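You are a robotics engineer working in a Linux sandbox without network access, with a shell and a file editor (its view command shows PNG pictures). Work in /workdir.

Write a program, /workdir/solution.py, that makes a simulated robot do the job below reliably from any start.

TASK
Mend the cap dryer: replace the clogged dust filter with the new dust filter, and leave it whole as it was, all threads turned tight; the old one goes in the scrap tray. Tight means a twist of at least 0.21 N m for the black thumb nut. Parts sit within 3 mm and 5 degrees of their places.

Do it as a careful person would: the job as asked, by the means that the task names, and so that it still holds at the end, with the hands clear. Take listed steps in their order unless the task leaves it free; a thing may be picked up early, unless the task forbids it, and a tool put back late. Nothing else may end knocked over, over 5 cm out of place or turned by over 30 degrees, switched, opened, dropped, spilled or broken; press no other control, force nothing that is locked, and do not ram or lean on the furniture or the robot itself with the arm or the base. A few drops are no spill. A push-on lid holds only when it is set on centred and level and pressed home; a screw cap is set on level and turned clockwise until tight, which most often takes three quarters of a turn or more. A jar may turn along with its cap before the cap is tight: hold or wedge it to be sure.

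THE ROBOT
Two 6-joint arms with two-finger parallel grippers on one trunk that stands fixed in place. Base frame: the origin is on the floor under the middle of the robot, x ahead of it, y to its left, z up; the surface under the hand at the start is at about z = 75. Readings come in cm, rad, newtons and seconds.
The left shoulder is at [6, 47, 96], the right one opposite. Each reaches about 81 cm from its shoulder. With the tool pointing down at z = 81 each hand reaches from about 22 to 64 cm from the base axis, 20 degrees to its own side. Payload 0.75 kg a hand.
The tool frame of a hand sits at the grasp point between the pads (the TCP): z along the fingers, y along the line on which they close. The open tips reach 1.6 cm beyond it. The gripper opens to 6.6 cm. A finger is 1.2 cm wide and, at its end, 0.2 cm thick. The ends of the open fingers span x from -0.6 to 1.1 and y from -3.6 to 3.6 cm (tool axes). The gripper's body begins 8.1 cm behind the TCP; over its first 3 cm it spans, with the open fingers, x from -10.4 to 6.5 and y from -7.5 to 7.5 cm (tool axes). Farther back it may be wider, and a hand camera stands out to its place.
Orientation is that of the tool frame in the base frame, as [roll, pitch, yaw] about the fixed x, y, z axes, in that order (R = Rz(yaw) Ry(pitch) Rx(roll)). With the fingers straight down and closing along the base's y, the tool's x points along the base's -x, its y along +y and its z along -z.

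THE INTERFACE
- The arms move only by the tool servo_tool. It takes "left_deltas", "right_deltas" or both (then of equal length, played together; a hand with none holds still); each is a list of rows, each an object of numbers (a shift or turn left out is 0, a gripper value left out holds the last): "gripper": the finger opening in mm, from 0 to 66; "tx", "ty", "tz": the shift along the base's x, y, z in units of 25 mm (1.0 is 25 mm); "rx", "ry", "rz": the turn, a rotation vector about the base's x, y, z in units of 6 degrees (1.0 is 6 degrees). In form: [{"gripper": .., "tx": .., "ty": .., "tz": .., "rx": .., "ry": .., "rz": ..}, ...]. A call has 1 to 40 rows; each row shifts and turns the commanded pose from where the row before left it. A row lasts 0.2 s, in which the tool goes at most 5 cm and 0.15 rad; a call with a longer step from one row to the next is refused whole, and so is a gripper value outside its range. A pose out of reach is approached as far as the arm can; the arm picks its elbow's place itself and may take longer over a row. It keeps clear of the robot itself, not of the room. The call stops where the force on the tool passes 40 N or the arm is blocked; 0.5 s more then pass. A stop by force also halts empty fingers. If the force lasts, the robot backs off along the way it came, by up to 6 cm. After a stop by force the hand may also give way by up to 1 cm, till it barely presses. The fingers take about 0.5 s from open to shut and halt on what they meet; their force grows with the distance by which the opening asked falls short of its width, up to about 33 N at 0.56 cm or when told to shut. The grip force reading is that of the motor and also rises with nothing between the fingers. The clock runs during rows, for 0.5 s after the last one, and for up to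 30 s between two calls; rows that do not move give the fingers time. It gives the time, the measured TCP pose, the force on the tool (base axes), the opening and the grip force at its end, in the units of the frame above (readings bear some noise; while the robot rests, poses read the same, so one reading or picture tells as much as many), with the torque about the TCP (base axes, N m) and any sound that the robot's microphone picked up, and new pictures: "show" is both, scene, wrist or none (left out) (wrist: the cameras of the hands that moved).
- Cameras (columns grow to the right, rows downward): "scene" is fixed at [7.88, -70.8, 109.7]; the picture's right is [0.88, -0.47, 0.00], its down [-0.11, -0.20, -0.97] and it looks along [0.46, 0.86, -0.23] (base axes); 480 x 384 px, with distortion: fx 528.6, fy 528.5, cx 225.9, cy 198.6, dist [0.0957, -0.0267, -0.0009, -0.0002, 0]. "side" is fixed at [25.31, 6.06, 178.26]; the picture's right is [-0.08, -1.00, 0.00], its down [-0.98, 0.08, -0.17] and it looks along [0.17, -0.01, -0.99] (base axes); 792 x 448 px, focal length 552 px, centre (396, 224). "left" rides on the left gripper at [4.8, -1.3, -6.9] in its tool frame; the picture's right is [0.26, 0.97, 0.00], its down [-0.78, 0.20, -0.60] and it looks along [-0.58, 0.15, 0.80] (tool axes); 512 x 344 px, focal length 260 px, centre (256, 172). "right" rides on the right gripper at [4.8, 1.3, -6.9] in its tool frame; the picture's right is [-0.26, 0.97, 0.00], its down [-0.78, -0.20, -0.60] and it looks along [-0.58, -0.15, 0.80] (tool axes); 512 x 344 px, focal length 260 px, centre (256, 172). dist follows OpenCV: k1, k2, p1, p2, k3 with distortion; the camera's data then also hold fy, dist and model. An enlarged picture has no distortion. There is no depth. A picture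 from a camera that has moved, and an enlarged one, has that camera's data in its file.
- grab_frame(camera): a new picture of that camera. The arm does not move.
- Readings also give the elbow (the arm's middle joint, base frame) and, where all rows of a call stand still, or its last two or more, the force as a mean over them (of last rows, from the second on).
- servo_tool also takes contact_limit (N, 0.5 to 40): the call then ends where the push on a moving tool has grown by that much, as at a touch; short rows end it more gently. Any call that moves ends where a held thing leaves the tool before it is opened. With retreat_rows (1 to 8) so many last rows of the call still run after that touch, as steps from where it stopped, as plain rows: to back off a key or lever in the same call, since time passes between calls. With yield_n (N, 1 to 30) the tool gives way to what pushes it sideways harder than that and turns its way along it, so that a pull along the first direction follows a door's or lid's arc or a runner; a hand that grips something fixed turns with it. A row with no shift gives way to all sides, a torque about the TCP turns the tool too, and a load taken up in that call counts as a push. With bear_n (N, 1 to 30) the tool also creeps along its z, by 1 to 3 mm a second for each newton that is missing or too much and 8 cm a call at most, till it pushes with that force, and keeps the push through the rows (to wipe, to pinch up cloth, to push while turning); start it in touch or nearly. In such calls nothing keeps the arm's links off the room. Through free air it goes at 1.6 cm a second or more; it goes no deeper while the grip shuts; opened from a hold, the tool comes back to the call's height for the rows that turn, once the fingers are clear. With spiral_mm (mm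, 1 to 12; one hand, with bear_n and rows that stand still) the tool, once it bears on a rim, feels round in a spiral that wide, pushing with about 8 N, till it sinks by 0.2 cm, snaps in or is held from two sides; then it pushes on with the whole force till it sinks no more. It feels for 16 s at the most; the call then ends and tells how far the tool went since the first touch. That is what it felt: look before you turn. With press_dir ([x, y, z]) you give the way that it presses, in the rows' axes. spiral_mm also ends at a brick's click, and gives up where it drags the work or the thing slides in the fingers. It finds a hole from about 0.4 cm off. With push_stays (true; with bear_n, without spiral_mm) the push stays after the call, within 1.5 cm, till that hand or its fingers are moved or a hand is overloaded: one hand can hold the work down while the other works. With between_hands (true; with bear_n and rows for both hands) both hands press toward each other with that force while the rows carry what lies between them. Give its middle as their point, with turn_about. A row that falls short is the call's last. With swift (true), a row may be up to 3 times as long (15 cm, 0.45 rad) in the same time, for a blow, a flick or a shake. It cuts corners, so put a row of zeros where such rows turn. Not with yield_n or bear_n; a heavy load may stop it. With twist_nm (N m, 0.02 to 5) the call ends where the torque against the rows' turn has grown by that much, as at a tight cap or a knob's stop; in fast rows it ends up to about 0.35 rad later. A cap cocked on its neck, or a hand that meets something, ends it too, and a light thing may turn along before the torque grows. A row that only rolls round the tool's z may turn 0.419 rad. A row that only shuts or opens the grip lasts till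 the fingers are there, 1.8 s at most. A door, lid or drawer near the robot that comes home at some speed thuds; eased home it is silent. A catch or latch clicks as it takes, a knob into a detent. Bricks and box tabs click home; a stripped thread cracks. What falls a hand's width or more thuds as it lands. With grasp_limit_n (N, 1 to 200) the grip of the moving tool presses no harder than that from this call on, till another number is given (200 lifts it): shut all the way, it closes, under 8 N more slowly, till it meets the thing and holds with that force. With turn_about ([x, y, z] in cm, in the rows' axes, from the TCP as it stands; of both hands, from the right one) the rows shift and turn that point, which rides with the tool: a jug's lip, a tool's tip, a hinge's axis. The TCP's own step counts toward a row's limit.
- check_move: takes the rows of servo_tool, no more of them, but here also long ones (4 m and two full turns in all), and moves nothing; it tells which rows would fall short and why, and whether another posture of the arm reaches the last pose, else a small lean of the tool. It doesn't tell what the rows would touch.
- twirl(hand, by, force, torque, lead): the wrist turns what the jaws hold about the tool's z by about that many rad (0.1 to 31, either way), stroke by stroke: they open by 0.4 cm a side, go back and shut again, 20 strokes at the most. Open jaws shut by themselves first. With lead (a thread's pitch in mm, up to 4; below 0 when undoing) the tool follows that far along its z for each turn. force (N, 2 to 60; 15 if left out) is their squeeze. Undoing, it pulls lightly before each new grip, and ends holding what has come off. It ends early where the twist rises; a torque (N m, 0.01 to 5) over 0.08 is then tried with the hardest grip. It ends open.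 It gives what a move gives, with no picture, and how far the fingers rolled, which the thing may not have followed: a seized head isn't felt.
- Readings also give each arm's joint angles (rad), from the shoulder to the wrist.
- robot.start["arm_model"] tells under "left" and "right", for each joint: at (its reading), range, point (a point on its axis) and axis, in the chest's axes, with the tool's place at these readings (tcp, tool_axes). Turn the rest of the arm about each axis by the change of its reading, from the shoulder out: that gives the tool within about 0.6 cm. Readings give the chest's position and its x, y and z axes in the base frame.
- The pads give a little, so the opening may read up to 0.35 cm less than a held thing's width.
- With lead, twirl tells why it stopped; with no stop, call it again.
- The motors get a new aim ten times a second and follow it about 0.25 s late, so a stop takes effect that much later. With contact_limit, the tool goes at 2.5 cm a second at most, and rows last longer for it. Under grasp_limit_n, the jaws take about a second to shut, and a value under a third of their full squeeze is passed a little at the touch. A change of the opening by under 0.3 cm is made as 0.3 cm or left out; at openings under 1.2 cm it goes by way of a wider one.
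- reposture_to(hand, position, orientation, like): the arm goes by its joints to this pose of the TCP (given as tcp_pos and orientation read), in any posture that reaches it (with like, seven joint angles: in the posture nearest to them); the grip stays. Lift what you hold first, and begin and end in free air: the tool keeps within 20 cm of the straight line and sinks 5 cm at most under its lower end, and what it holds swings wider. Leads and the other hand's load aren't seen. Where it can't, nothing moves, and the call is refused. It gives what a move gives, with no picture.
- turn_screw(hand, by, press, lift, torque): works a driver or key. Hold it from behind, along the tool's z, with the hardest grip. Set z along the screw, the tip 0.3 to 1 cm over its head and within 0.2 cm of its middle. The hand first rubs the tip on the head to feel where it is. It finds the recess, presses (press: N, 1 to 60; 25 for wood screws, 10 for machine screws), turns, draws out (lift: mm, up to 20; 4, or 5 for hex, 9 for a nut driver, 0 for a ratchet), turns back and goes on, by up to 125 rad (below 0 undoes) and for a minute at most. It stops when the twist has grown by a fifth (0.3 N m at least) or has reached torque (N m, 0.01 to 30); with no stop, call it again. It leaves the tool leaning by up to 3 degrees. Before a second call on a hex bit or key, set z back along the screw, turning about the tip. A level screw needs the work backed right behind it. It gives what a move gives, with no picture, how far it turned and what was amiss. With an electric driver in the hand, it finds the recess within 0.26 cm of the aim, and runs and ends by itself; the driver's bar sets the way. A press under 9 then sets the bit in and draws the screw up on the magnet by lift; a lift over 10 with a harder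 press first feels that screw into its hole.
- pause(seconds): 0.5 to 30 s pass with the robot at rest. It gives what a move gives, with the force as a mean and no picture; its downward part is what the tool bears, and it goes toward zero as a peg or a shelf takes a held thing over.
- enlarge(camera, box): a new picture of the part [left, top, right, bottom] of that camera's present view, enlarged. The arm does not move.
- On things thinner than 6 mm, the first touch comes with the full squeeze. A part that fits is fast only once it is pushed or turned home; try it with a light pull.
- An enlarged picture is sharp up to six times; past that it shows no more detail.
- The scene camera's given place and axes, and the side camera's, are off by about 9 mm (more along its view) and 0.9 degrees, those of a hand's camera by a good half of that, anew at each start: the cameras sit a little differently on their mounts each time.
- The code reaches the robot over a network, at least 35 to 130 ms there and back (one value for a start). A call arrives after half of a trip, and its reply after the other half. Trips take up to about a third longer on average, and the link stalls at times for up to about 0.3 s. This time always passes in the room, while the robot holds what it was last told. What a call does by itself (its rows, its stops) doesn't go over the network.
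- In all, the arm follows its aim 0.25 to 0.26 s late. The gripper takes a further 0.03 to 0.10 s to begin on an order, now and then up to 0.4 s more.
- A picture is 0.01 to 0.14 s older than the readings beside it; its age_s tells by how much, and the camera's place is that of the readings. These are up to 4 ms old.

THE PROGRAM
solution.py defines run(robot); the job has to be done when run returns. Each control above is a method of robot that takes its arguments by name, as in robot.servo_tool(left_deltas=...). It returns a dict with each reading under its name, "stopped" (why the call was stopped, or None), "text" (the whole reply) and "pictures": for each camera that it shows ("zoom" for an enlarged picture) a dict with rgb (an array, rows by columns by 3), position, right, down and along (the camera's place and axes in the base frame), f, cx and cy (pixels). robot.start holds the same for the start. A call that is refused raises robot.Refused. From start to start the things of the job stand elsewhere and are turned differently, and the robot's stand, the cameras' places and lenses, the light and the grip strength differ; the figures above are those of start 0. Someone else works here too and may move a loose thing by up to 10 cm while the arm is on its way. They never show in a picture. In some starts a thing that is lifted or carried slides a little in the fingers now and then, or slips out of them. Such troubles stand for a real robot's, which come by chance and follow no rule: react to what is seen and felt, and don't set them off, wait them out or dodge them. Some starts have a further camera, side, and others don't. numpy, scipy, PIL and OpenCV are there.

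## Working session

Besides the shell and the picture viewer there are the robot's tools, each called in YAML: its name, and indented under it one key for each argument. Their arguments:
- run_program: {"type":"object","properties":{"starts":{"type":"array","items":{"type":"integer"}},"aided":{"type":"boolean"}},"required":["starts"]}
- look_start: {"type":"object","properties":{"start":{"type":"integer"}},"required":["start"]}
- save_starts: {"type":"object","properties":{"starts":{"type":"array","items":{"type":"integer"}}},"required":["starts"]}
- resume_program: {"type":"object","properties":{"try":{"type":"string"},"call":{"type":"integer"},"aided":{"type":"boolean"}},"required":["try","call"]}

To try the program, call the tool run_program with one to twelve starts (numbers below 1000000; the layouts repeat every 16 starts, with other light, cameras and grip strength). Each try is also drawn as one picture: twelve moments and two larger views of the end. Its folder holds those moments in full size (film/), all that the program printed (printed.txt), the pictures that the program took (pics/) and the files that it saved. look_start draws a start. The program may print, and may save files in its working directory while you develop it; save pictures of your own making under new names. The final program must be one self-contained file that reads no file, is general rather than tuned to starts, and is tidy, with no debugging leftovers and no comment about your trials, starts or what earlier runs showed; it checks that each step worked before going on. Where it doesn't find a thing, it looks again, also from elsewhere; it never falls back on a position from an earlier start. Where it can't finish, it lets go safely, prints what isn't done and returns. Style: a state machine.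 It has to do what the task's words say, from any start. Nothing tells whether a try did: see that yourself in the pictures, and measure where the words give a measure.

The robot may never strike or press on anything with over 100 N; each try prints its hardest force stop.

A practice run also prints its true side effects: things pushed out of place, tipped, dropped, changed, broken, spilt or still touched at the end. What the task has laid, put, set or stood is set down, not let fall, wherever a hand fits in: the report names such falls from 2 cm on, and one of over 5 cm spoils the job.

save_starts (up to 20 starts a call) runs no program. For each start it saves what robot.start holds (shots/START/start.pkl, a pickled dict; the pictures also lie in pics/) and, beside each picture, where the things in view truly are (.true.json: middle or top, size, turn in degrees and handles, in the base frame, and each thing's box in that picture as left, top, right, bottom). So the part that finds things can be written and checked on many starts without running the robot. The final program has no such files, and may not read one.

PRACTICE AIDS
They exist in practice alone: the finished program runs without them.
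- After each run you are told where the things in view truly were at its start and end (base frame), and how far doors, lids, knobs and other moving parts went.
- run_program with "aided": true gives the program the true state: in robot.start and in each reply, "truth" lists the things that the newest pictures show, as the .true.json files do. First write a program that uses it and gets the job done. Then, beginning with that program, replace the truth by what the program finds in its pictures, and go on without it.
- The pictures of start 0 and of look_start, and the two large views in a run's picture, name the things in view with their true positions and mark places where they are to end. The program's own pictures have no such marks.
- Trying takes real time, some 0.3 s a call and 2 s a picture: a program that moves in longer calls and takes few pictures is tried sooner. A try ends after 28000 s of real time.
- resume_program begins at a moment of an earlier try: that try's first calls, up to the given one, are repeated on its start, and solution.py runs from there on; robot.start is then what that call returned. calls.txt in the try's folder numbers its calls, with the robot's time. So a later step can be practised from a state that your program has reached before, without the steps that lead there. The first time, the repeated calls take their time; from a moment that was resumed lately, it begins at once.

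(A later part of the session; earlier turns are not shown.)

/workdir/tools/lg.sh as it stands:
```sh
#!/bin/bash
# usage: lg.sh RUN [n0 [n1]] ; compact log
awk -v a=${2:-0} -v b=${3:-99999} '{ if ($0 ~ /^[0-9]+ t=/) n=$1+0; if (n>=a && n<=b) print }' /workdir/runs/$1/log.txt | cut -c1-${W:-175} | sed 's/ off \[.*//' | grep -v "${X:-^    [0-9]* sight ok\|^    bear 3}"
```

run_program:
  starts: [197,199,205,206,208,209,210,214,218,219,211,217]
  aided: false

```text
start 197: the program ran to its end; ended at 2004 s after 1194 calls; force stops 0; side effects: none; picture: runs/050_start197/film.png
truly, at the start (base frame, cm): dryer base middle [39.2, 5.8, 81.5], turned -134.0 degrees; dust filter middle [36.9, 36.1, 77.0], turned -165.0 degrees; air hood middle [39.2, 5.8, 88.0], turned -134.0 degrees; dome cage middle [39.2, 5.8, 93.1], turned -134.0 degrees; black thumb nut middle [45.0, 11.6, 82.5], turned -134.0 degrees; black thumb nut middle [33.5, -0.1, 82.5], turned -134.0 degrees; dryer scrap top [49.7, -13.3, 76.2], turned -90.0 degrees; cap dryer board middle [39.8, 11.2, 75.4], turned -90.0 degrees; scrap tray middle [49.7, -13.3, 77.0], turned -90.0 degrees; cap brush middle [50.9, -32.8, 76.6], turned -62.0 degrees
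truly, at the end (base frame, cm): dryer base middle [38.6, 6.3, 81.5], turned -128.0 degrees; dust filter middle [38.6, 6.3, 82.5], turned -113.0 degrees; air hood middle [38.7, 6.2, 88.0], turned -128.0 degrees; dome cage middle [38.7, 6.2, 93.1], turned -128.0 degrees; black thumb nut middle [43.7, 12.7, 82.5], turned 99.0 degrees; black thumb nut middle [33.5, -0.2, 82.5], turned -163.0 degrees; clogged dust filter middle [50.3, -13.8, 77.4], turned 134.0 degrees; dryer scrap top [50.4, -13.9, 76.2], turned -90.0 degrees; lint roller roll middle [52.2, -50.7, 77.6], turned to 0.0 degrees (shut 0.0, open 360.0); cap brush middle [50.9, -32.8, 76.6], turned -62.0 degrees; lint roller middle [51.5, -55.8, 77.6], turned 82.0 degrees; box lid middle [56.3, 60.8, 85.0], turned -88.0 degrees; baseball cap middle [59.4, 60.5, 82.4], its own corners [[46.5, 68.4, 78.8], [46.5, 54.1, 77.7], [67.3, 53.0, 81.0], [67.0, 66.6, 83.2]], 71% lying open
truly, parts that move: lint roller roll turns from 0 (shut) to 360 (open) degrees: 0 at the start, 0 to 0 on the way, 0 at the end
    wrench () 0.06602022924194141
    wrench () 0.053586099061963884
    wrench () 0.05489080940011837
    wrench () 0.024648018234090865
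    wrench () 0.04667605059252854
    wrench () 0.3242510887888084
    wrench () 0.31286159505626077
1006 t=1643 real=1534 RECOVER first thumb nut !!!!!! the first thumb nut doesn't find its seat
    wrench () 0.4018905140115471
    wrench () 0.39343279744035853
1193 t=1998 real=1845 FINISH  
The new dust filter is in, the dryer is whole with both nuts tight, and the old filter is in the tray.

start 199: the program ran to its end; ended at 1910 s after 1074 calls; force stops 0; side effects: none; picture: runs/050_start199/film.png
truly, at the start (base frame, cm): dryer base middle [36.8, 8.6, 81.5], turned -94.0 degrees; dust filter middle [35.6, 27.6, 77.0], turned -3.0 degrees; air hood middle [36.8, 8.6, 88.0], turned -94.0 degrees; dome cage middle [36.8, 8.6, 93.1], turned -94.0 degrees; black thumb nut middle [37.4, 16.8, 82.5], turned -94.0 degrees; black thumb nut middle [36.2, 0.4, 82.5], turned -94.0 degrees; dryer scrap top [53.6, -20.1, 76.2], turned -90.0 degrees; cap dryer board middle [43.5, 4.4, 75.4], turned -90.0 degrees; box lid middle [56.3, 50.8, 85.0], turned -88.0 degrees; scrap tray middle [53.6, -20.1, 77.0], turned -90.0 degrees; baseball cap middle [59.4, 50.4, 82.4], its own corners [[46.5, 58.4, 78.8], [46.5, 44.1, 77.7], [67.3, 43.0, 81.0], [67.0, 56.6, 83.2]], 71% lying open; baseball cap middle [57.2, 51.4, 79.9], its own corners [[42.3, 58.0, 76.5], [43.3, 43.0, 76.3], [64.3, 43.8, 76.5], [70.0, 60.7, 81.2]], 68% lying open; baseball cap middle [56.9, 51.4, 79.6], its own corners [[43.3, 58.6, 75.6], [43.9, 43.2, 75.6], [64.7, 45.3, 76.4], [64.8, 58.8, 76.6]], 70% lying open; storage box middle [56.3, 50.8, 80.0], turned -88.0 degrees
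truly, at the end (base frame, cm): dryer base middle [35.9, 9.6, 81.5], turned -96.0 degrees; dust filter middle [35.9, 9.6, 82.5], turned 78.0 degrees; air hood middle [35.8, 9.5, 88.0], turned -95.0 degrees; dome cage middle [35.9, 9.6, 93.1], turned -96.0 degrees; black thumb nut middle [36.7, 17.7, 82.5], turned -143.0 degrees; black thumb nut middle [35.1, 1.4, 82.5], turned -110.0 degrees; clogged dust filter middle [54.1, -19.4, 77.4], turned 159.0 degrees; dryer scrap top [53.6, -20.0, 76.2], turned -90.0 degrees; box lid middle [56.3, 50.8, 85.0], turned -88.0 degrees; cap brush middle [50.9, -42.8, 76.6], turned -62.0 degrees; baseball cap middle [59.4, 50.4, 82.4], its own corners [[46.5, 58.4, 78.8], [46.5, 44.1, 77.7], [67.3, 43.0, 81.0], [67.0, 56.6, 83.2]], 71% lying open; baseball cap middle [57.2, 51.4, 79.9], its own corners [[42.3, 58.0, 76.5], [43.3, 43.0, 76.3], [64.3, 43.8, 76.5], [70.0, 60.7, 81.2]], 68% lying open; baseball cap middle [56.9, 51.4, 79.6], its own corners [[43.3, 58.6, 75.6], [43.9, 43.2, 75.6], [64.7, 45.3, 76.4], [64.8, 58.8, 76.6]], 70% lying open; storage box middle [56.3, 50.8, 80.0], turned -88.0 degrees
truly, parts that move: lint roller roll turns from 0 (shut) to 360 (open) degrees: 0 at the start, 0 to 0 on the way, 0 at the end
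    wrench () 0.10495134646182472
    wrench () 0.3660748132419559
    wrench () 0.37238487705890877
837 t=1483 real=1325 RECOVER first thumb nut !!!!!! the first thumb nut isn't where it was
    wrench () 0.14595739451568163
    wrench () 0.4014184774900974
    wrench () 0.4064018654697106
1073 t=1905 real=1678 FINISH  
The new dust filter is in, the dryer is whole with both nuts tight, and the old filter is in the tray.

start 205: the program ran to its end; ended at 1884 s after 1034 calls; force stops 0; side effects: none; picture: runs/050_start205/film.png
truly, at the start (base frame, cm): dryer base middle [42.2, 27.9, 81.5], turned -61.0 degrees; dust filter middle [27.1, 30.6, 77.0], turned -89.0 degrees; air hood middle [42.2, 27.9, 88.0], turned -61.0 degrees; dome cage middle [42.2, 27.9, 93.1], turned -61.0 degrees; black thumb nut middle [38.1, 35.0, 82.5], turned -61.0 degrees; black thumb nut middle [46.2, 20.8, 82.5], turned -61.0 degrees; dryer scrap top [45.0, -6.2, 76.2], turned -20.0 degrees; lint roller roll middle [47.2, -50.7, 77.6], turned to 0.0 degrees (shut 0.0, open 360.0); lint roller middle [46.5, -55.8, 77.6], turned 82.0 degrees; cap brush middle [45.9, -32.8, 76.6], turned -62.0 degrees; box lid middle [51.3, 60.8, 85.0], turned -88.0 degrees; sponge middle [64.0, -38.5, 76.6]; baseball cap middle [54.4, 60.5, 82.4], its own corners [[41.5, 68.4, 78.8], [41.5, 54.1, 77.7], [62.3, 53.0, 81.0], [62.0, 66.6, 83.2]], 71% lying open; baseball cap middle [52.2, 61.4, 79.9], its own corners [[37.3, 68.0, 76.5], [38.3, 53.0, 76.3], [59.3, 53.8, 76.5], [65.0, 70.7, 81.2]], 68% lying open; baseball cap middle [51.9, 61.4, 79.6], its own corners [[38.3, 68.6, 75.6], [38.9, 53.2, 75.6], [59.7, 55.3, 76.4], [59.8, 68.9, 76.6]], 70% lying open;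 lid of the empty box middle [74.5, -56.5, 85.0], turned -92.0 degrees
truly, at the end (base frame, cm): dryer base middle [41.1, 29.4, 81.5], turned -63.0 degrees; dust filter middle [41.1, 29.4, 82.5], turned 24.0 degrees; air hood middle [41.1, 29.4, 88.0], turned -64.0 degrees; dome cage middle [41.1, 29.4, 93.1], turned -64.0 degrees; black thumb nut middle [37.5, 36.7, 82.5], turned -115.0 degrees; black thumb nut middle [44.8, 22.0, 82.5], turned 110.0 degrees; clogged dust filter middle [45.5, -5.5, 77.4], turned 13.0 degrees; dryer scrap top [45.1, -6.3, 76.2], turned -20.0 degrees; box lid middle [51.3, 60.8, 85.0], turned -88.0 degrees; lint roller roll middle [47.2, -50.7, 77.6], turned to 0.0 degrees (shut 0.0, open 360.0); cap brush middle [45.9, -32.8, 76.6], turned -62.0 degrees; lint roller middle [46.5, -55.8, 77.6], turned 82.0 degrees; baseball cap middle [54.4, 60.5, 82.4], its own corners [[41.5, 68.4, 78.8], [41.5, 54.1, 77.7], [62.3, 53.0, 81.0], [62.0, 66.6, 83.2]], 71% lying open; baseball cap middle [52.2, 61.4, 79.9], its own corners [[37.3, 68.0, 76.5], [38.3, 53.0, 76.3], [59.3, 53.8, 76.5], [65.0, 70.7, 81.2]], 68% lying open; baseball cap middle [51.9, 61.4, 79.6], its own corners [[38.3, 68.6, 75.6], [38.9, 53.2, 75.6], [59.7, 55.3, 76.4], [59.8, 68.9, 76.6]], 70% lying open; storage box middle [51.3, 60.8, 80.0], turned -88.0 degrees
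truly, parts that move: lint roller roll turns from 0 (shut) to 360 (open) degrees: 0 at the start, 0 to 0 on the way, 0 at the end
    wrench () 0.16499771153090703
    wrench () 0.3501765171941439
    wrench () 0.4053876912692326
    wrench () 0.17422630901747527
    wrench () 0.38719038827135777
    wrench () 0.36178380835823953
1033 t=1877 real=1680 FINISH  
The new dust filter is in, the dryer is whole with both nuts tight, and the old filter is in the tray.

start 206: the program ran to its end; ended at 1923 s after 1062 calls; force stops 0; side effects: none; picture: runs/050_start206/film.png
truly, at the start (base frame, cm): dryer base middle [29.0, 3.3, 81.5], turned -86.0 degrees; dust filter middle [33.0, 20.8, 77.0], turned -94.0 degrees; air hood middle [29.0, 3.3, 88.0], turned -86.0 degrees; dome cage middle [29.0, 3.3, 93.1], turned -86.0 degrees; black thumb nut middle [28.4, 11.5, 82.5], turned -86.0 degrees; black thumb nut middle [29.6, -4.8, 82.5], turned -86.0 degrees; dryer scrap top [40.6, -16.9, 76.2], turned 161.0 degrees; cap dryer board middle [36.0, 0.2, 75.4], turned -90.0 degrees; scrap tray middle [40.6, -16.9, 77.0], turned 161.0 degrees; cap dryer leaflet middle [68.0, -1.8, 88.3], turned -96.0 degrees
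truly, at the end (base frame, cm): dryer base middle [29.3, 3.4, 81.5], turned -85.0 degrees; dust filter middle [29.4, 3.4, 82.5], turned -4.0 degrees; air hood middle [29.3, 3.3, 88.0], turned -85.0 degrees; dome cage middle [29.3, 3.4, 93.1], turned -85.0 degrees; black thumb nut middle [28.6, 11.6, 82.5], turned 127.0 degrees; black thumb nut middle [30.1, -4.7, 82.5], turned 145.0 degrees; clogged dust filter middle [40.5, -16.8, 77.4], turned 160.0 degrees; dryer scrap top [40.8, -16.9, 76.2], turned 161.0 degrees; box lid middle [51.3, 50.8, 85.0], turned -88.0 degrees; baseball cap middle [54.4, 50.4, 82.4], its own corners [[41.5, 58.4, 78.8], [41.5, 44.1, 77.7], [62.3, 43.0, 81.0], [62.0, 56.6, 83.2]], 71% lying open; cap brush middle [45.9, -42.8, 76.6], turned -62.0 degrees; baseball cap middle [52.2, 51.4, 79.9], its own corners [[37.3, 58.0, 76.5], [38.3, 43.0, 76.3], [59.3, 43.8, 76.5], [65.0, 60.7, 81.2]], 68% lying open; baseball cap middle [51.9, 51.4, 79.6], its own corners [[38.3, 58.6, 75.6], [38.9, 43.2, 75.6], [59.7, 45.3, 76.4], [59.8, 58.9, 76.6]], 70% lying open; storage box middle [51.3, 50.8, 80.0], turned -88.0 degrees; lint roller roll middle [47.2, -60.7, 77.6], turned to 0.0 degrees (shut 0.0, open 360.0); scrap tray middle [40.8, -16.9, 77.0], turned 161.0 degrees
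truly, parts that move: lint roller roll turns from 0 (shut) to 360 (open) degrees: 0 at the start, 0 to 0 on the way, 0 at the end
    wrench () 0.27635597845954585
    wrench () 0.37755194522672164
    wrench () 0.38849638589984414
    wrench () 0.3926688537867492
    wrench () 0.3639786179987866
1061 t=1916 real=1651 FINISH  
The new dust filter is in, the dryer is whole with both nuts tight, and the old filter is in the tray.

start 208: the program ran to its end; ended at 2153 s after 1267 calls; force stops 0; side effects: none; picture: runs/050_start208/film.png
truly, at the start (base frame, cm): dryer base middle [44.8, 5.8, 81.5], turned -51.0 degrees; dust filter middle [35.2, 32.6, 77.0], turned 12.0 degrees; air hood middle [44.8, 5.8, 88.0], turned -51.0 degrees; dome cage middle [44.8, 5.8, 93.1], turned -51.0 degrees; black thumb nut middle [39.6, 12.2, 82.5], turned -51.0 degrees; black thumb nut middle [50.0, -0.5, 82.5], turned -51.0 degrees; dryer scrap top [55.1, -19.8, 76.2], turned -90.0 degrees; cap dryer board middle [45.0, 4.7, 75.4], turned -90.0 degrees; scrap tray middle [55.1, -19.8, 77.0], turned -90.0 degrees
truly, at the end (base frame, cm): dryer base middle [45.5, 4.9, 81.5], turned -60.0 degrees; dust filter middle [45.6, 4.8, 82.5], turned 128.0 degrees; air hood middle [45.6, 4.8, 88.0], turned -61.0 degrees; dome cage middle [45.5, 4.9, 93.1], turned -62.0 degrees; black thumb nut middle [41.5, 12.0, 82.5], turned -49.0 degrees; black thumb nut middle [49.6, -2.3, 82.5], turned 61.0 degrees; clogged dust filter middle [55.9, -20.0, 77.4], turned -105.0 degrees; dryer scrap top [55.4, -19.7, 76.2], turned -90.0 degrees; box lid middle [61.3, 55.8, 85.0], turned -88.0 degrees; cap brush middle [55.9, -37.8, 76.6], turned -62.0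 degrees
truly, parts that move: lint roller roll turns from 0 (shut) to 360 (open) degrees: 0 at the start, 0 to 0 on the way, 0 at the end
493 t=939 real=879 RECOVER new dust filter !!!!!! the new dust filter isn't where it was
681 t=1196 real=1078 RECOVER air hood !!!!!! the air hood has slid off its seat
    wrench () 0.11250407256922035
    wrench () 0.18361683073986335
    wrench () 0.35891856349184115
    wrench () 0.36694717519713016
    wrench () 0.06789978769558962
    wrench () 0.12058295230657026
    wrench () 0.24867157619877037
    wrench () 0.36250661550739216
    wrench () 0.40377461352943234
1266 t=2145 real=1842 FINISH  
The new dust filter is in, the dryer is whole with both nuts tight, and the old filter is in the tray.

start 209: the program ran to its end; ended at 1066 s after 575 calls; force stops 0; side effects: none; picture: runs/050_start209/film.png
truly, at the start (base frame, cm): dryer base middle [45.5, 12.4, 81.5], turned -84.0 degrees; dust filter middle [31.6, 27.0, 77.0], turned -139.0 degrees; air hood middle [45.5, 12.4, 88.0], turned -84.0 degrees; dome cage middle [45.5, 12.4, 93.1], turned -84.0 degrees; black thumb nut middle [44.7, 20.6, 82.5], turned -84.0 degrees; black thumb nut middle [46.3, 4.3, 82.5], turned -84.0 degrees; dryer scrap top [50.3, -24.3, 76.2], turned -90.0 degrees; box lid middle [56.3, 50.8, 85.0], turned -88.0 degrees; baseball cap middle [59.4, 50.5, 82.4], its own corners [[46.5, 58.4, 78.8], [46.5, 44.1, 77.7], [67.3, 43.0, 81.0], [67.0, 56.6, 83.2]], 71% lying open; cap dryer board middle [40.1, 0.1, 75.4], turned -90.0 degrees; baseball cap middle [57.2, 51.4, 79.9], its own corners [[42.3, 58.0, 76.5], [43.3, 43.0, 76.3], [64.3, 43.8, 76.5], [70.0, 60.7, 81.2]], 68% lying open; storage box middle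 [56.3, 50.8, 80.0], turned -88.0 degrees; scrap tray middle [50.3, -24.3, 77.0], turned -90.0 degrees
truly, at the end (base frame, cm): dryer base middle [45.4, 12.6, 81.5], turned -86.0 degrees; dust filter middle [37.4, -3.0, 79.3], turned 72.0 degrees; filter guard middle [26.4, 19.1, 76.6], turned -16.0 degrees; air hood middle [28.2, -8.3, 82.5], turned 166.0 degrees; dome cage middle [29.9, 4.6, 79.7], turned -60.0 degrees; black thumb nut middle [45.8, 27.9, 76.5], turned 102.0 degrees; black thumb nut middle [34.3, 17.0, 76.5], turned -82.0 degrees; clogged dust filter middle [50.5, -23.8, 77.4], turned -130.0 degrees; dryer scrap top [50.5, -24.5, 76.2], turned -90.0 degrees; box lid middle [56.3, 50.8, 85.0], turned -88.0 degrees; baseball cap middle [59.4, 50.5, 82.4], its own corners [[46.5, 58.4, 78.8], [46.5, 44.1, 77.7], [67.3, 43.0, 81.0], [67.0, 56.6, 83.2]], 71% lying open; cap brush middle [50.9, -42.8, 76.6], turned -62.0 degrees; baseball cap middle [57.2, 51.4, 79.9], its own corners [[42.3, 58.0, 76.5], [43.3, 43.0, 76.3], [64.3, 43.8, 76.5], [70.0, 60.7, 81.2]], 68% lying open; storage box middle [56.3, 50.8, 80.0], turned -88.0 degrees
truly, parts that move: lint roller roll turns from 0 (shut) to 360 (open) degrees: 0 at the start, 0 to 0 on the way, 0 at the end; spray bottle trigger turns from 0 (shut) to 20 (open) degrees: -0 at the start, -0 to -0 on the way, -0 at the end
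527 t=955 real=909 RECOVER new dust filter !!!!!! the new dust filter isn't in the fingers
572 t=1056 real=1022 GIVE_UP new dust filter !!!!!! the new dust filter can't be found
572 t=1056 real=1022 GIVE_UP new dust filter !!!!!! the new dust filter can't be found
Stopped, because the new dust filter can't be found. Not done: new dust filter to the dryer; charcoal filter to the dryer; filter guard to the dryer; air hood to the dryer; second thumb nut to the dryer; first thumb nut to the dryer; dome cage to the dryer.

start 210: the program ran to its end; ended at 2131 s after 1315 calls; force stops 0; side effects: none; picture: runs/050_start210/film.png
truly, at the start (base frame, cm): dryer base middle [48.3, 7.7, 81.5], turned -88.0 degrees; dust filter middle [34.9, 30.7, 77.0], turned 142.0 degrees; air hood middle [48.3, 7.7, 88.0], turned -88.0 degrees; dome cage middle [48.3, 7.7, 93.1], turned -88.0 degrees; black thumb nut middle [48.0, 15.9, 82.5], turned -88.0 degrees; black thumb nut middle [48.6, -0.5, 82.5], turned -88.0 degrees; dryer scrap top [51.2, -14.7, 76.2], turned -91.0 degrees; cap dryer board middle [41.5, 9.9, 75.4], turned -91.0 degrees; scrap tray middle [51.2, -14.7, 77.0], turned -91.0 degrees; cap brush middle [50.9, -32.8, 76.6], turned -62.0 degrees; cap dryer leaflet middle [73.5, 21.7, 88.3], turned -87.0 degrees
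truly, at the end (base frame, cm): dryer base middle [47.9, 6.8, 81.5], turned -86.0 degrees; dust filter middle [47.9, 6.7, 82.5], turned -125.0 degrees; air hood middle [47.9, 6.6, 88.0], turned -86.0 degrees; dome cage middle [47.8, 6.6, 93.1], turned -86.0 degrees; black thumb nut middle [47.3, 14.9, 82.5], turned -21.0 degrees; black thumb nut middle [48.4, -1.4, 82.5], turned 154.0 degrees; clogged dust filter middle [51.6, -14.7, 77.4], turned 161.0 degrees; dryer scrap top [51.8, -14.7, 76.2], turned -91.0 degrees; cap brush middle [50.9, -32.8, 76.6], turned -62.0 degrees; lint roller roll middle [52.2, -50.7, 77.6], turned to 0.0 degrees (shut 0.0, open 360.0); box lid middle [56.3, 60.8, 85.0], turned -88.0 degrees; lint roller middle [51.5, -55.8, 77.6], turned 82.0 degrees; baseball cap middle [59.4, 60.4, 82.4], its own corners [[46.5, 68.4, 78.8], [46.5, 54.1, 77.7], [67.3, 53.0, 81.0], [67.0, 66.6, 83.2]], 71% lying open
truly, parts that move: lint roller roll turns from 0 (shut) to 360 (open) degrees: 0 at the start, 0 to 0 on the way, 0 at the end
611 t=1035 real=1029 RECOVER new dust filter !!!!!! the new dust filter isn't where it was
    wrench () 0.16043223323571304
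    wrench () 0.3856968724741755
    wrench () 0.4499767404922691
    wrench () 0.06462033514396757
    wrench () 0.0657479174752124
    wrench () 0.30762340311173936
    wrench () 0.36599029009617257
1314 t=2124 real=1949 FINISH  
The new dust filter is in, the dryer is whole with both nuts tight, and the old filter is in the tray.

start 214: the program ran to its end; ended at 2508 s after 1597 calls; force stops 0; side effects: none; picture: runs/050_start214/film.png
truly, at the start (base frame, cm): dryer base middle [49.4, 9.4, 81.5], turned -95.0 degrees; dust filter middle [42.6, 28.6, 77.0], turned 171.0 degrees; air hood middle [49.4, 9.4, 88.0], turned -95.0 degrees; dome cage middle [49.4, 9.4, 93.1], turned -95.0 degrees; black thumb nut middle [50.0, 17.5, 82.5], turned -95.0 degrees; black thumb nut middle [48.7, 1.2, 82.5], turned -95.0 degrees; dryer scrap top [50.9, -20.0, 76.2], turned -91.0 degrees; scrap tray middle [50.9, -20.0, 77.0], turned -91.0 degrees; cap dryer board middle [41.4, 4.7, 75.4], turned -91.0 degrees; box lid middle [56.3, 50.8, 85.0], turned -88.0 degrees; baseball cap middle [59.4, 50.4, 82.4], its own corners [[46.5, 58.4, 78.8], [46.5, 44.1, 77.7], [67.3, 43.0, 81.0], [67.0, 56.6, 83.2]], 71% lying open; baseball cap middle [57.2, 51.4, 79.9], its own corners [[42.3, 58.0, 76.5], [43.3, 43.0, 76.3], [64.3, 43.8, 76.5], [70.0, 60.7, 81.2]], 68% lying open; baseball cap middle [56.9, 51.4, 79.6], its own corners [[43.3, 58.6, 75.6], [43.9, 43.2, 75.6], [64.7, 45.3, 76.4], [64.8, 58.8, 76.6]], 70% lying open; storage box middle [56.3, 50.8, 80.0], turned -88.0 degrees
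truly, at the end (base frame, cm): dryer base middle [49.0, 9.4, 81.5], turned -99.0 degrees; dust filter middle [49.0, 9.5, 82.5], turned -107.0 degrees; air hood middle [49.1, 9.3, 88.0], turned -98.0 degrees; dome cage middle [49.0, 9.2, 93.1], turned -99.0 degrees; black thumb nut middle [50.2, 17.5, 82.5], turned -73.0 degrees; black thumb nut middle [47.8, 1.3, 82.5], turned -120.0 degrees; clogged dust filter middle [52.1, -19.0, 77.4], turned -35.0 degrees; dryer scrap top [51.7, -19.1, 76.2], turned -91.0 degrees; box lid middle [56.3, 50.8, 85.0], turned -88.0 degrees; baseball cap middle [59.4, 50.4, 82.4], its own corners [[46.5, 58.4, 78.8], [46.5, 44.1, 77.7], [67.3, 43.0, 81.0], [67.0, 56.6, 83.2]], 71% lying open; cap brush middle [50.9, -42.8, 76.6], turned -62.0 degrees; baseball cap middle [57.2, 51.4, 79.9], its own corners [[42.3, 58.0, 76.5], [43.3, 43.0, 76.3], [64.3, 43.8, 76.5], [70.0, 60.7, 81.2]], 68% lying open; baseball cap middle [56.9, 51.4, 79.6], its own corners [[43.3, 58.6, 75.6], [43.9, 43.2, 75.6], [64.7, 45.3, 76.4], [64.8, 58.8, 76.6]], 70% lying open; storage box middle [56.3, 50.8, 80.0], turned -88.0 degrees
truly, parts that move: lint roller roll turns from 0 (shut) to 360 (open) degrees: 0 at the start, 0 to 0 on the way, 0 at the end
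978 t=1506 real=1456 RECOVER air hood !!!!!! stopped in row 6 (left hand): the held thing left the tool; the commanded pose is now the measured one
    wrench () 0.1512490335305523
    wrench () 0.37413946565790734
    wrench () 0.42857836814774475
    wrench () 0.09209544211528434
    wrench () 0.07954479483147076
    wrench () 0.10443860376306346
    wrench () 0.19550992584256366
    wrench () 0.33848507782464987
    wrench () 0.3190195611525326
1596 t=2500 real=2298 FINISH  
The new dust filter is in, the dryer is whole with both nuts tight, and the old filter is in the tray.

start 218: the program ran to its end; ended at 2346 s after 1312 calls; force stops 0; side effects: none; picture: runs/050_start218/film.png
truly, at the start (base frame, cm): dryer base middle [43.3, 1.8, 81.5], turned -44.0 degrees; dust filter middle [37.1, 26.8, 77.0], turned -113.0 degrees; air hood middle [43.3, 1.8, 88.0], turned -44.0 degrees; dome cage middle [43.3, 1.8, 93.1], turned -44.0 degrees; black thumb nut middle [37.3, 7.4, 82.5], turned -44.0 degrees; black thumb nut middle [49.2, -3.9, 82.5], turned -44.0 degrees; dryer scrap top [54.3, -18.9, 76.2], turned -91.0 degrees; cap dryer board middle [44.5, 5.7, 75.4], turned -91.0 degrees; scrap tray middle [54.3, -18.9, 77.0], turned -91.0 degrees; cap brush middle [55.9, -37.8, 76.6], turned -62.0 degrees
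truly, at the end (base frame, cm): dryer base middle [41.8, 1.3, 81.5], turned -46.0 degrees; dust filter middle [41.8, 1.4, 82.5], turned 21.0 degrees; air hood middle [41.8, 1.3, 88.0], turned -46.0 degrees; dome cage middle [33.9, -16.8, 79.7], turned -45.0 degrees; black thumb nut middle [36.1, 7.3, 82.5], turned 59.0 degrees; black thumb nut middle [47.4, -4.6, 82.5], turned -145.0 degrees; clogged dust filter middle [54.3, -19.2, 77.4], turned -75.0 degrees; dryer scrap top [54.4, -18.9, 76.2], turned -91.0 degrees; cap dryer board middle [44.6, 5.7, 75.4], turned -91.0 degrees; scrap tray middle [54.4, -18.9, 77.0], turned -91.0 degrees; cap dryer leaflet middle [78.3, 10.7, 88.3], turned -100.0 degrees; cap brush middle [55.9, -37.8, 76.6], turned -62.0 degrees; box lid middle [61.3, 55.8, 85.0], turned -88.0 degrees
truly, parts that move: lint roller roll turns from 0 (shut) to 360 (open) degrees: 0 at the start, 0 to 0 on the way, 0 at the end
213 t=397 real=437 RECOVER first thumb nut !!!!!! the first thumb nut doesn't show on its stud
288 t=522 real=529 RECOVER first thumb nut !!!!!! no arm can move the first thumb nut
295 t=532 real=540 RECOVER first thumb nut !!!!!! no arm can move the first thumb nut
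    wrench () 0.30909507832851757
    wrench () 0.4646321163443609
1034 t=1801 real=1586 RECOVER first thumb nut !!!!!! the first thumb nut doesn't show on its seat
1073 t=1886 real=1644 RECOVER first thumb nut !!!!!! the first thumb nut doesn't show on its stud
1176 t=2111 real=1806 RECOVER first thumb nut !!!!!! the first thumb nut doesn't show on its stud
1199 t=2148 real=1835 RECOVER first thumb nut !!!!!! the first thumb nut doesn't show on its stud
1228 t=2207 real=1875 RECOVER first thumb nut !!!!!! the first thumb nut doesn't show on its stud
1246 t=2232 real=1893 RECOVER first thumb nut !!!!!! the first thumb nut doesn't show on its stud
1269 t=2269 real=1920 RECOVER first thumb nut !!!!!! the fingers missed the first thumb nut
1289 t=2296 real=1940 RECOVER first thumb nut !!!!!! the first thumb nut doesn't show on its stud
1312 t=2346 real=1974 RECOVER first thumb nut !!!!!! the first thumb nut doesn't show on its stud
    see_nut failed 0.32894736842105265
1312 t=2346 real=1974 RECOVER first thumb nut !!!!!! the first thumb nut doesn't show on its stud

start 219: the program ran to its end; ended at 2144 s after 1304 calls; force stops 0; side effects: none; picture: runs/050_start219/film.png
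truly, at the start (base frame, cm): dryer base middle [52.2, 16.4, 81.5], turned -113.0 degrees; dust filter middle [37.3, 21.3, 77.0], turned -90.0 degrees; air hood middle [52.2, 16.4, 88.0], turned -113.0 degrees; dome cage middle [52.2, 16.4, 93.1], turned -113.0 degrees; black thumb nut middle [55.4, 23.9, 82.5], turned -113.0 degrees; black thumb nut middle [49.0, 8.9, 82.5], turned -113.0 degrees; dryer scrap top [54.7, -15.7, 76.2], turned -159.0 degrees; cap dryer board middle [47.2, 1.3, 75.4], turned -90.0 degrees; scrap tray middle [54.7, -15.7, 77.0], turned -159.0 degrees; box lid middle [61.3, 50.8, 85.0], turned -88.0 degrees; baseball cap middle [64.4, 50.4, 82.4], its own corners [[51.5, 58.4, 78.8], [51.5, 44.1, 77.7], [72.3, 43.0, 81.0], [72.0, 56.6, 83.2]], 71% lying open; baseball cap middle [62.2, 51.4, 79.9], its own corners [[47.3, 58.0, 76.5], [48.3, 43.0, 76.3], [69.3, 43.8, 76.5], [75.0, 60.7, 81.2]], 68% lying open; baseball cap middle [61.9, 51.4, 79.6], its own corners [[48.3, 58.6, 75.6], [48.9, 43.2, 75.6], [69.7, 45.3, 76.4], [69.8, 58.8, 76.6]], 70% lying open; storage box middle [61.3, 50.8, 80.0], turned -88.0 degrees
truly, at the end (base frame, cm): dryer base middle [51.3, 16.1, 81.5], turned -111.0 degrees; dust filter middle [51.3, 16.2, 82.5], turned -22.0 degrees; air hood middle [51.3, 16.1, 88.0], turned -111.0 degrees; dome cage middle [51.2, 16.1, 93.1], turned -111.0 degrees; black thumb nut middle [54.3, 23.7, 82.5], turned -64.0 degrees; black thumb nut middle [48.4, 8.4, 82.5], turned 121.0 degrees; clogged dust filter middle [55.1, -15.6, 77.4], turned -145.0 degrees; dryer scrap top [55.2, -15.8, 76.2], turned -159.0 degrees; box lid middle [61.3, 50.8, 85.0], turned -88.0 degrees; cap brush middle [55.9, -42.8, 76.6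], turned -62.0 degrees; baseball cap middle [64.4, 50.4, 82.4], its own corners [[51.5, 58.4, 78.8], [51.5, 44.1, 77.7], [72.3, 43.0, 81.0], [72.0, 56.6, 83.2]], 71% lying open
truly, parts that move: lint roller roll turns from 0 (shut) to 360 (open) degrees: 0 at the start, 0 to 0 on the way, 0 at the end
154 t=324 real=377 RECOVER first thumb nut !!!!!! stopped in row 3 (left hand): the held thing left the tool; the commanded pose is now the measured one
    wrench () 0.053001590658380254
    wrench () 0.2716471084647216
    wrench () 0.33117482547123234
    wrench () 0.3570419871636531
    wrench () 0.03300737639510648
    wrench () 0.35570594917006304
    wrench () 0.36639471086952635
1303 t=2139 real=1882 FINISH  
The new dust filter is in, the dryer is whole with both nuts tight, and the old filter is in the tray.

start 211: the program ran to its end; ended at 2033 s after 1117 calls; force stops 0; side effects: none; picture: runs/050_start211/film.png
truly, at the start (base frame, cm): dryer base middle [36.7, -8.9, 81.5], turned -98.0 degrees; dust filter middle [36.0, 21.9, 77.0], turned 78.0 degrees; air hood middle [36.7, -8.9, 88.0], turned -98.0 degrees; dome cage middle [36.7, -8.9, 93.1], turned -98.0 degrees; black thumb nut middle [37.8, -0.8, 82.5], turned -98.0 degrees; black thumb nut middle [35.5, -17.0, 82.5], turned -98.0 degrees; dryer scrap top [53.5, -27.2, 76.2], turned -89.0 degrees; cap dryer board middle [43.1, -2.8, 75.4], turned -89.0 degrees; scrap tray middle [53.5, -27.2, 77.0], turned -89.0 degrees; cap dryer leaflet middle [76.0, 1.5, 88.3], turned -84.0 degrees
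truly, at the end (base frame, cm): dryer base middle [37.4, -9.9, 81.5], turned -102.0 degrees; dust filter middle [37.3, -9.9, 82.5], turned 151.0 degrees; air hood middle [37.2, -10.0, 88.0], turned -102.0 degrees; dome cage middle [37.2, -9.8, 93.1], turned -102.0 degrees; black thumb nut middle [39.0, -1.8, 82.5], turned -48.0 degrees; black thumb nut middle [35.7, -17.9, 82.5], turned -108.0 degrees; clogged dust filter middle [54.1, -26.9, 77.4], turned 11.0 degrees; dryer scrap top [54.1, -26.8, 76.2], turned -89.0 degrees; box lid middle [56.3, 45.8, 85.0], turned -88.0 degrees; baseball cap middle [59.4, 45.5, 82.4], its own corners [[46.5, 53.4, 78.8], [46.5, 39.1, 77.7], [67.3, 38.0, 81.0], [67.0, 51.6, 83.2]], 71% lying open; cap brush middle [50.9, -47.8, 76.6], turned -62.0 degrees; baseball cap middle [57.2, 46.4, 79.9], its own corners [[42.3, 53.0, 76.5], [43.3, 38.0, 76.3], [64.3, 38.8, 76.5], [70.0, 55.7, 81.2]], 68% lying open; baseball cap middle [56.9, 46.4, 79.6], its own corners [[43.3, 53.6, 75.6], [43.9, 38.2, 75.6], [64.7, 40.3, 76.4], [64.8, 53.9, 76.6]], 70% lying open; storage box middle [56.3, 45.8, 80.0], turned -88.0 degrees
truly, parts that move: lint roller roll turns from 0 (shut) to 360 (open) degrees: 0 at the start, 0 to 0 on the way, 0 at the end
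530 t=1040 real=966 RECOVER charcoal filter !!!!!! the charcoal filter isn't where it was
    wrench () 0.051075846278054504
    wrench () 0.22928335563467453
    wrench () 0.39567445579757743
    wrench () 0.43391126530605917
    wrench () 0.31754725878852874
    wrench () 0.3355757375222298
1115 t=2023 real=1766 FINISH  
The new dust filter is in, the dryer is whole with both nuts tight, and the old filter is in the tray.

start 217: the program ran to its end; ended at 1929 s after 1110 calls; force stops 0; side effects: none; picture: runs/050_start217/film.png
truly, at the start (base frame, cm): dryer base middle [39.5, 6.2, 81.5], turned -127.0 degrees; dust filter middle [32.3, 31.1, 77.0], turned -166.0 degrees; air hood middle [39.5, 6.2, 88.0], turned -127.0 degrees; dome cage middle [39.5, 6.2, 93.1], turned -127.0 degrees; black thumb nut middle [44.4, 12.7, 82.5], turned -127.0 degrees; black thumb nut middle [34.6, -0.4, 82.5], turned -127.0 degrees; dryer scrap top [53.6, -19.2, 76.2], turned -88.0 degrees; cap dryer board middle [42.8, 5.0, 75.4], turned -88.0 degrees; scrap tray middle [53.6, -19.2, 77.0], turned -88.0 degrees; cap brush middle [50.9, -42.8, 76.6], turned -62.0 degrees
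truly, at the end (base frame, cm): dryer base middle [39.2, 6.0, 81.5], turned -125.0 degrees; dust filter middle [39.2, 6.1, 82.5], turned -113.0 degrees; air hood middle [39.2, 5.9, 88.0], turned -125.0 degrees; dome cage middle [39.4, 6.0, 93.1], turned -125.0 degrees; black thumb nut middle [43.9, 12.7, 82.5], turned -149.0 degrees; black thumb nut middle [34.4, -0.7, 82.5], turned 142.0 degrees; clogged dust filter middle [54.0, -19.1, 77.4], turned -147.0 degrees; dryer scrap top [54.0, -19.3, 76.2], turned -89.0 degrees; box lid middle [56.3, 50.8, 85.0], turned -88.0 degrees; cap brush middle [50.9, -42.8, 76.6], turned -62.0 degrees; baseball cap middle [59.4, 50.4, 82.4], its own corners [[46.5, 58.4, 78.8], [46.5, 44.1, 77.7], [67.3, 43.0, 81.0], [67.0, 56.6, 83.2]], 71% lying open; baseball cap middle [57.2, 51.4, 79.9], its own corners [[42.3, 58.0, 76.5], [43.3, 43.0, 76.3], [64.3, 43.8, 76.5], [70.0, 60.7, 81.2]], 68% lying open; baseball cap middle [56.9, 51.4, 79.6], its own corners [[43.3, 58.6, 75.6], [43.9, 43.2, 75.6], [64.7, 45.3, 76.4], [64.8, 58.8, 76.6]], 70% lying open; lint roller roll middle [52.2, -60.7, 77.6], turned to 0.0 degrees (shut 0.0, open 360.0); storage box middle [56.3, 50.8, 80.0], turned -88.0 degrees
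truly, parts that move: lint roller roll turns from 0 (shut) to 360 (open) degrees: 0 at the start, 0 to 0 on the way, 0 at the end
    wrench () 0.05835794000983542
    wrench () 0.33651059040784226
    wrench () 0.37192327667142633
    wrench () 0.16110524079570393
    wrench () 0.13680587969354924
    wrench () 0.308855817855906
    wrench () 0.5015041939283367
1109 t=1921 real=1693 FINISH  
The new dust filter is in, the dryer is whole with both nuts tight, and the old filter is in the tray.
```

```bash
cd /workdir && X="bear 3" W=170 tools/lg.sh 050_start209 510 560 | head -70; ls runs/050_start209/o05[2-7]*
```

```text
512 t=939 real=895 GRASP new dust filter 
    516 find_loose 0.95/208 [ 0.01 -0.01  0.16] [0.3 0.6 0. ] at [32.68 26.73 75.96] tilt 0.7 0.3s
518 t=944 real=899 LIFT new dust filter 
    522 inspect_hold 0.97/190 [-0.09 -0.03  0.06] [0.2 0.2 0. ] at [32.5 26.8 78.4] tilt 1.0 0.2s
522 t=947 real=902 CARRY new dust filter 
522 t=947 real=902 PEEK new dust filter 
    ! call 526 stopped in row 1 (left hand): the held thing left the tool; the commanded pose is now the measured one []
527 t=955 real=909 RECOVER new dust filter !!!!!! the new dust filter isn't in the fingers
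529 t=958 real=912 SEARCH new dust filter 
    532 sight ok 0.84/105 tool rel [-0.    0.07 -0.03] [-0.  -0.1 -0.2] dryer [46.05 12.63 75.93] 94.0
    532 find_loose 0.47/7 [-1.25  1.2   0.01] [  0.1  -0.1 -50.3] at [27.64 -6.98 75.81] tilt 0.1 0.2s
    532 find_loose 0.53/10 [-6.18  3.92  0.08] [  0.2  -0.2 -82.4] at [22.71 -4.26 75.88] tilt 0.3 1.2s
    532 find_loose 0.78/248 [-0.28 -0.12 -0.02] [-0.1 -0.   0.6] at [30.51  4.51 75.78] tilt 0.1 0.3s
    532 <genexpr> 0.26/37 [-0.44  0.11 -0.01] [0.3 0.2 0. ] at [45.61 12.74 81.42] tilt 0.3 0.1s
    532 <genexpr> 0.23/33 [-0.42  0.11 -0.05] [0.3 0.4 0. ] at [45.64 12.74 82.88] tilt 0.5 0.2s
    532 find_loose 0.00/0 [0. 0. 0.] [0. 0. 0.] at [46.   12.38 75.8 ] tilt 0.0 0.1s
    532 find_loose 0.35/47 [-10.83  -4.02   0.02] [ 0.1 -0.3 -0. ] at [35.18  8.37 81.32] tilt 0.3 0.3s
    535 sight ok 0.90/104 tool rel [-0.07 -0.03  0.06] [-0.3  0.2 -0.3] dryer [46.03 12.61 75.93] 94.1
    535 find_loose 0.89/39 [ 0.01 -0.21  0.  ] [ 0.2 -0.1  0.5] at [28.9  -8.39 75.8 ] tilt 0.2 0.2s
    535 find_loose 0.89/39 [ 0.01 -0.21  0.  ] [ 0.2 -0.1  0.5] at [28.9  -8.39 75.8 ] tilt 0.2 1.1s
    535 find_loose 0.75/243 [ 0.04 -0.08 -0.03] [0.3 0.2 0.2] at [30.54  4.43 75.77] tilt 0.3 0.3s
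    535 <genexpr> 0.27/37 [ 0.46 -0.11 -0.  ] [0.1 0.1 0. ] at [46.49 12.5  81.43] tilt 0.1 0.1s
    535 <genexpr> 0.24/34 [ 0.41 -0.15 -0.07] [ 0.2 -0.4 -0. ] at [46.45 12.46 82.86] tilt 0.4 0.2s
    535 find_loose 0.33/27 [-10.93  -9.    -0.02] [ 0.2  0.1 -0. ] at [35.08  3.38 75.78] tilt 0.2 0.1s
    535 find_loose 0.36/51 [-11.4   -4.18   0.13] [ 0.1 -0.   0. ] at [34.6   8.2  81.43] tilt 0.1 0.3s
    538 sight ok 0.90/95 tool rel [-0.02  0.02  0.15] [-0.   0.2 -0. ] dryer [46.04 12.58 75.92] 94.1
    538 find_loose 0.31/5 [ 0.96  0.45 -0.  ] [  0.   -0.  -50.2] at [29.85 -7.73 75.8 ] tilt 0.0 0.1s
    538 find_loose 0.36/21 [-2.72 10.01 -0.08] [ -0.1   0.1 -87.7] at [26.17  1.83 75.72] tilt 0.1 0.5s
    538 find_loose 0.87/207 [ 0.02 -0.03 -0.12] [ 0.1 -0.3  0. ] at [30.56  4.4  75.68] tilt 0.4 0.3s
    538 <genexpr> 0.31/36 [ 0.41 -0.14 -0.03] [-0.2 -0.6  0. ] at [46.45 12.44 81.39] tilt 0.7 0.1s
    538 <genexpr> 0.25/30 [ 0.16 -0.22 -0.04] [-0.9 -0.5 -0. ] at [46.19 12.36 82.88] tilt 1.1 0.1s
    538 find_loose 0.80/53 [ 8.22 15.3  -0.09] [-0.6  0.6  0. ] at [54.23 27.68 75.71] tilt 0.9 0.3s
    538 find_loose 0.41/46 [-13.65  -2.89   0.01] [-0.  -0.3  0. ] at [32.36  9.49 81.31] tilt 0.3 0.4s
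    541 sight ok 0.84/107 tool rel [ 0.05 -0.01 -0.16] [ 0.1 -0.  -0.2] dryer [46.06 12.54 75.92] 94.1
    541 find_loose 0.56/9 [0.78 0.89 0.07] [ 0.  -0.3 40.7] at [29.66 -7.29 75.87] tilt 0.3 0.1s
    541 find_loose 0.62/8 [ 1.48  3.27 -0.04] [-0.   0.2 49.5] at [30.36 -4.91 75.76] tilt 0.2 0.7s
    541 find_loose 1.00/5 [-0.01  0.01  0.  ] [-0.   0.  -0.2] at [30.55  4.41 75.8 ] tilt 0.0 0.2s
    541 find_loose 1.00/5 [-0.01  0.01  0.  ] [-0.   0.  -0.2] at [30.55  4.41 75.8 ] tilt 0.0 0.5s
    541 <genexpr> 0.18/26 [-0.4   0.03  0.17] [ 0.2  0.1 -0. ] at [45.65 12.56 81.58] tilt 0.2 0.2s
    541 <genexpr> 0.17/25 [ 0.4   0.19 -0.12] [-0.6  3.4 -0. ] at [46.45 12.73 82.8 ] tilt 3.4 0.2s
    541 find_loose 0.27/32 [  7.58 -11.77   0.01] [ 0.1  0.2 -0. ] at [67.59  0.62 75.81] tilt 0.2 0.2s
    541 find_loose 0.26/10 [-0.6  -9.15  0.02] [-0. -0. -0.] at [59.41  3.23 81.32] tilt 0.0 0.3s
    544 sight ok 0.87/59 tool rel [-0.02 -0.   -0.02] [ 0.  0. -0.] dryer [46.05 12.54 75.92] 94.2
    544 find_loose 0.00/0 [0. 0. 0.] [0. 0. 0.] at [28.89 -8.18 75.8 ] tilt 0.0 0.0s
    544 find_loose 0.37/10 [ 8.1  10.71 -0.02] [ -0.   -0.1 -60.3] at [36.99  2.53 75.78] tilt 0.1 0.4s
    544 find_loose 0.93/27 [ 0.02 -0.02  0.01] [0.  0.1 0.9] at [30.59  4.37 75.81] tilt 0.2 0.1s
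    544 find_loose 0.93/27 [ 0.02 -0.02  0.01] [0.  0.1 0.9] at [30.59  4.37 75.81] tilt 0.2 0.3s
    544 <genexpr> 0.43/12 [ 0.42  0.07 -0.18] [-0.6  0.3 -0. ] at [46.47 12.61 81.23] tilt 0.7 0.1s
    544 <genexpr> 0.31/12 [ 0.87  0.74 -0.2 ] [-1.   0.2 -0. ] at [46.92 13.28 82.71] tilt 1.0 0.1s
    544 find_loose 0.58/63 [1.19 3.07 0.07] [-1.9  0.5  0. ] at [54.19 27.58 75.87] tilt 1.9 0.2s
    544 find_loose 0.29/36 [ 0.87  3.47 -0.14] [-0.5  0.2  0. ] at [53.87 27.97 81.16] tilt 0.6 0.3s
    547 sight ok 0.96/80 tool rel [-0.01 -0.02  0.11] [-0.1  0.1  0.1] dryer [46.07 12.51 75.9 ] 94.1
    547 find_loose 0.67/2 [ 0.17 -0.04  0.02] [-0.  -0.1 -0.1] at [29.06 -8.22 75.82] tilt 0.1 0.1s
    547 find_loose 0.83/5 [ 6.04  8.93 -0.01] [-0.1 -0.1 80. ] at [34.93  0.75 75.79] tilt 0.1 0.4s
    547 find_loose 0.96/25 [ 0.12 -0.08  0.  ] [-0.   0.1  0.7] at [30.69  4.32 75.8 ] tilt 0.1 0.1s
    547 find_loose 0.96/25 [ 0.12 -0.08  0.  ] [-0.   0.1  0.7] at [30.69  4.32 75.8 ] tilt 0.1 0.3s
    547 <genexpr> 0.20/23 [-0.44  0.28 -0.39] [0.7 1.3 0. ] at [45.63 12.79 81.01] tilt 1.5 0.2s
    547 <genexpr> 0.17/23 [-0.65  0.41 -0.  ] [ 0.2  0.3 -0. ] at [45.42 12.92 82.9 ] tilt 0.4 0.2s
    547 find_loose 0.59/67 [-11.6   -5.38  -0.18] [ 0.4 -0.5  0. ] at [27.41 19.13 75.62] tilt 0.7 0.2s
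    547 find_loose 0.32/44 [-10.18  -4.12  -0.12] [ 0.1  0.3 -0. ] at [28.83 20.39 81.18] tilt 0.3 0.3s
    550 sight ok 1.00/50 tool rel [-0.04 -0.02 -0.01] [-0.   0.1 -0. ] dryer [46.08 12.52 75.9 ] 94.1
    550 find_loose 0.61/46 [ 0.12 -0.29  0.01] [ 1.3 -0.7  0.3] at [29.01 -8.47 75.81] tilt 1.5 0.2s
    550 find_loose 0.61/46 [ 0.12 -0.29  0.01] [ 1.3 -0.7  0.3] at [29.01 -8.47 75.81] tilt 1.5 1.0s
    550 find_loose 0.85/258 [ 0.1  -0.05 -0.06] [-0.2 -0.4 -0.1] at [30.66  4.35 75.74] tilt 0.4 0.3s
    550 <genexpr> 0.00/0 [0. 0. 0.] [0. 0. 0.] at [46.08 12.52 81.4 ] tilt 0.0 0.1s
    550 <genexpr> 0.00/0 [0. 0. 0.] [0. 0. 0.] at [46.08 12.52 82.9 ] tilt 0.0 0.1s
    550 find_loose 0.65/74 [-4.84  6.48 -0.46] [-0.2 -0.3  0. ] at [27.16 18.87 75.34] tilt 0.3 0.3s
    550 find_loose 0.38/51 [-0.21 -2.79  0.04] [ 0.7 -0.6 -0. ] at [31.79  9.59 81.34] tilt 0.9 0.3s
    553 sight ok 0.79/41 tool rel [ 0.02 -0.02  0.05] [0.  0.  0.1] dryer [46.08 12.53 75.91] 94.1
    553 find_loose 0.76/58 [ 0.03 -0.31 -0.04] [-0.5  0.2  0.4] at [28.92 -8.49 75.76] tilt 0.6 0.2s
runs/050_start209/o0522.jpg
runs/050_start209/o0527.jpg
runs/050_start209/o0532.jpg
runs/050_start209/o0535.jpg
runs/050_start209/o0538.jpg
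runs/050_start209/o0541.jpg
runs/050_start209/o0544.jpg
runs/050_start209/o0547.jpg
runs/050_start209/o0550.jpg
runs/050_start209/o0553.jpg
runs/050_start209/o0556.jpg
runs/050_start209/o0559.jpg
runs/050_start209/o0562.jpg
runs/050_start209/o0565.jpg
runs/050_start209/o0569.jpg
runs/050_start209/o0572.jpg
```

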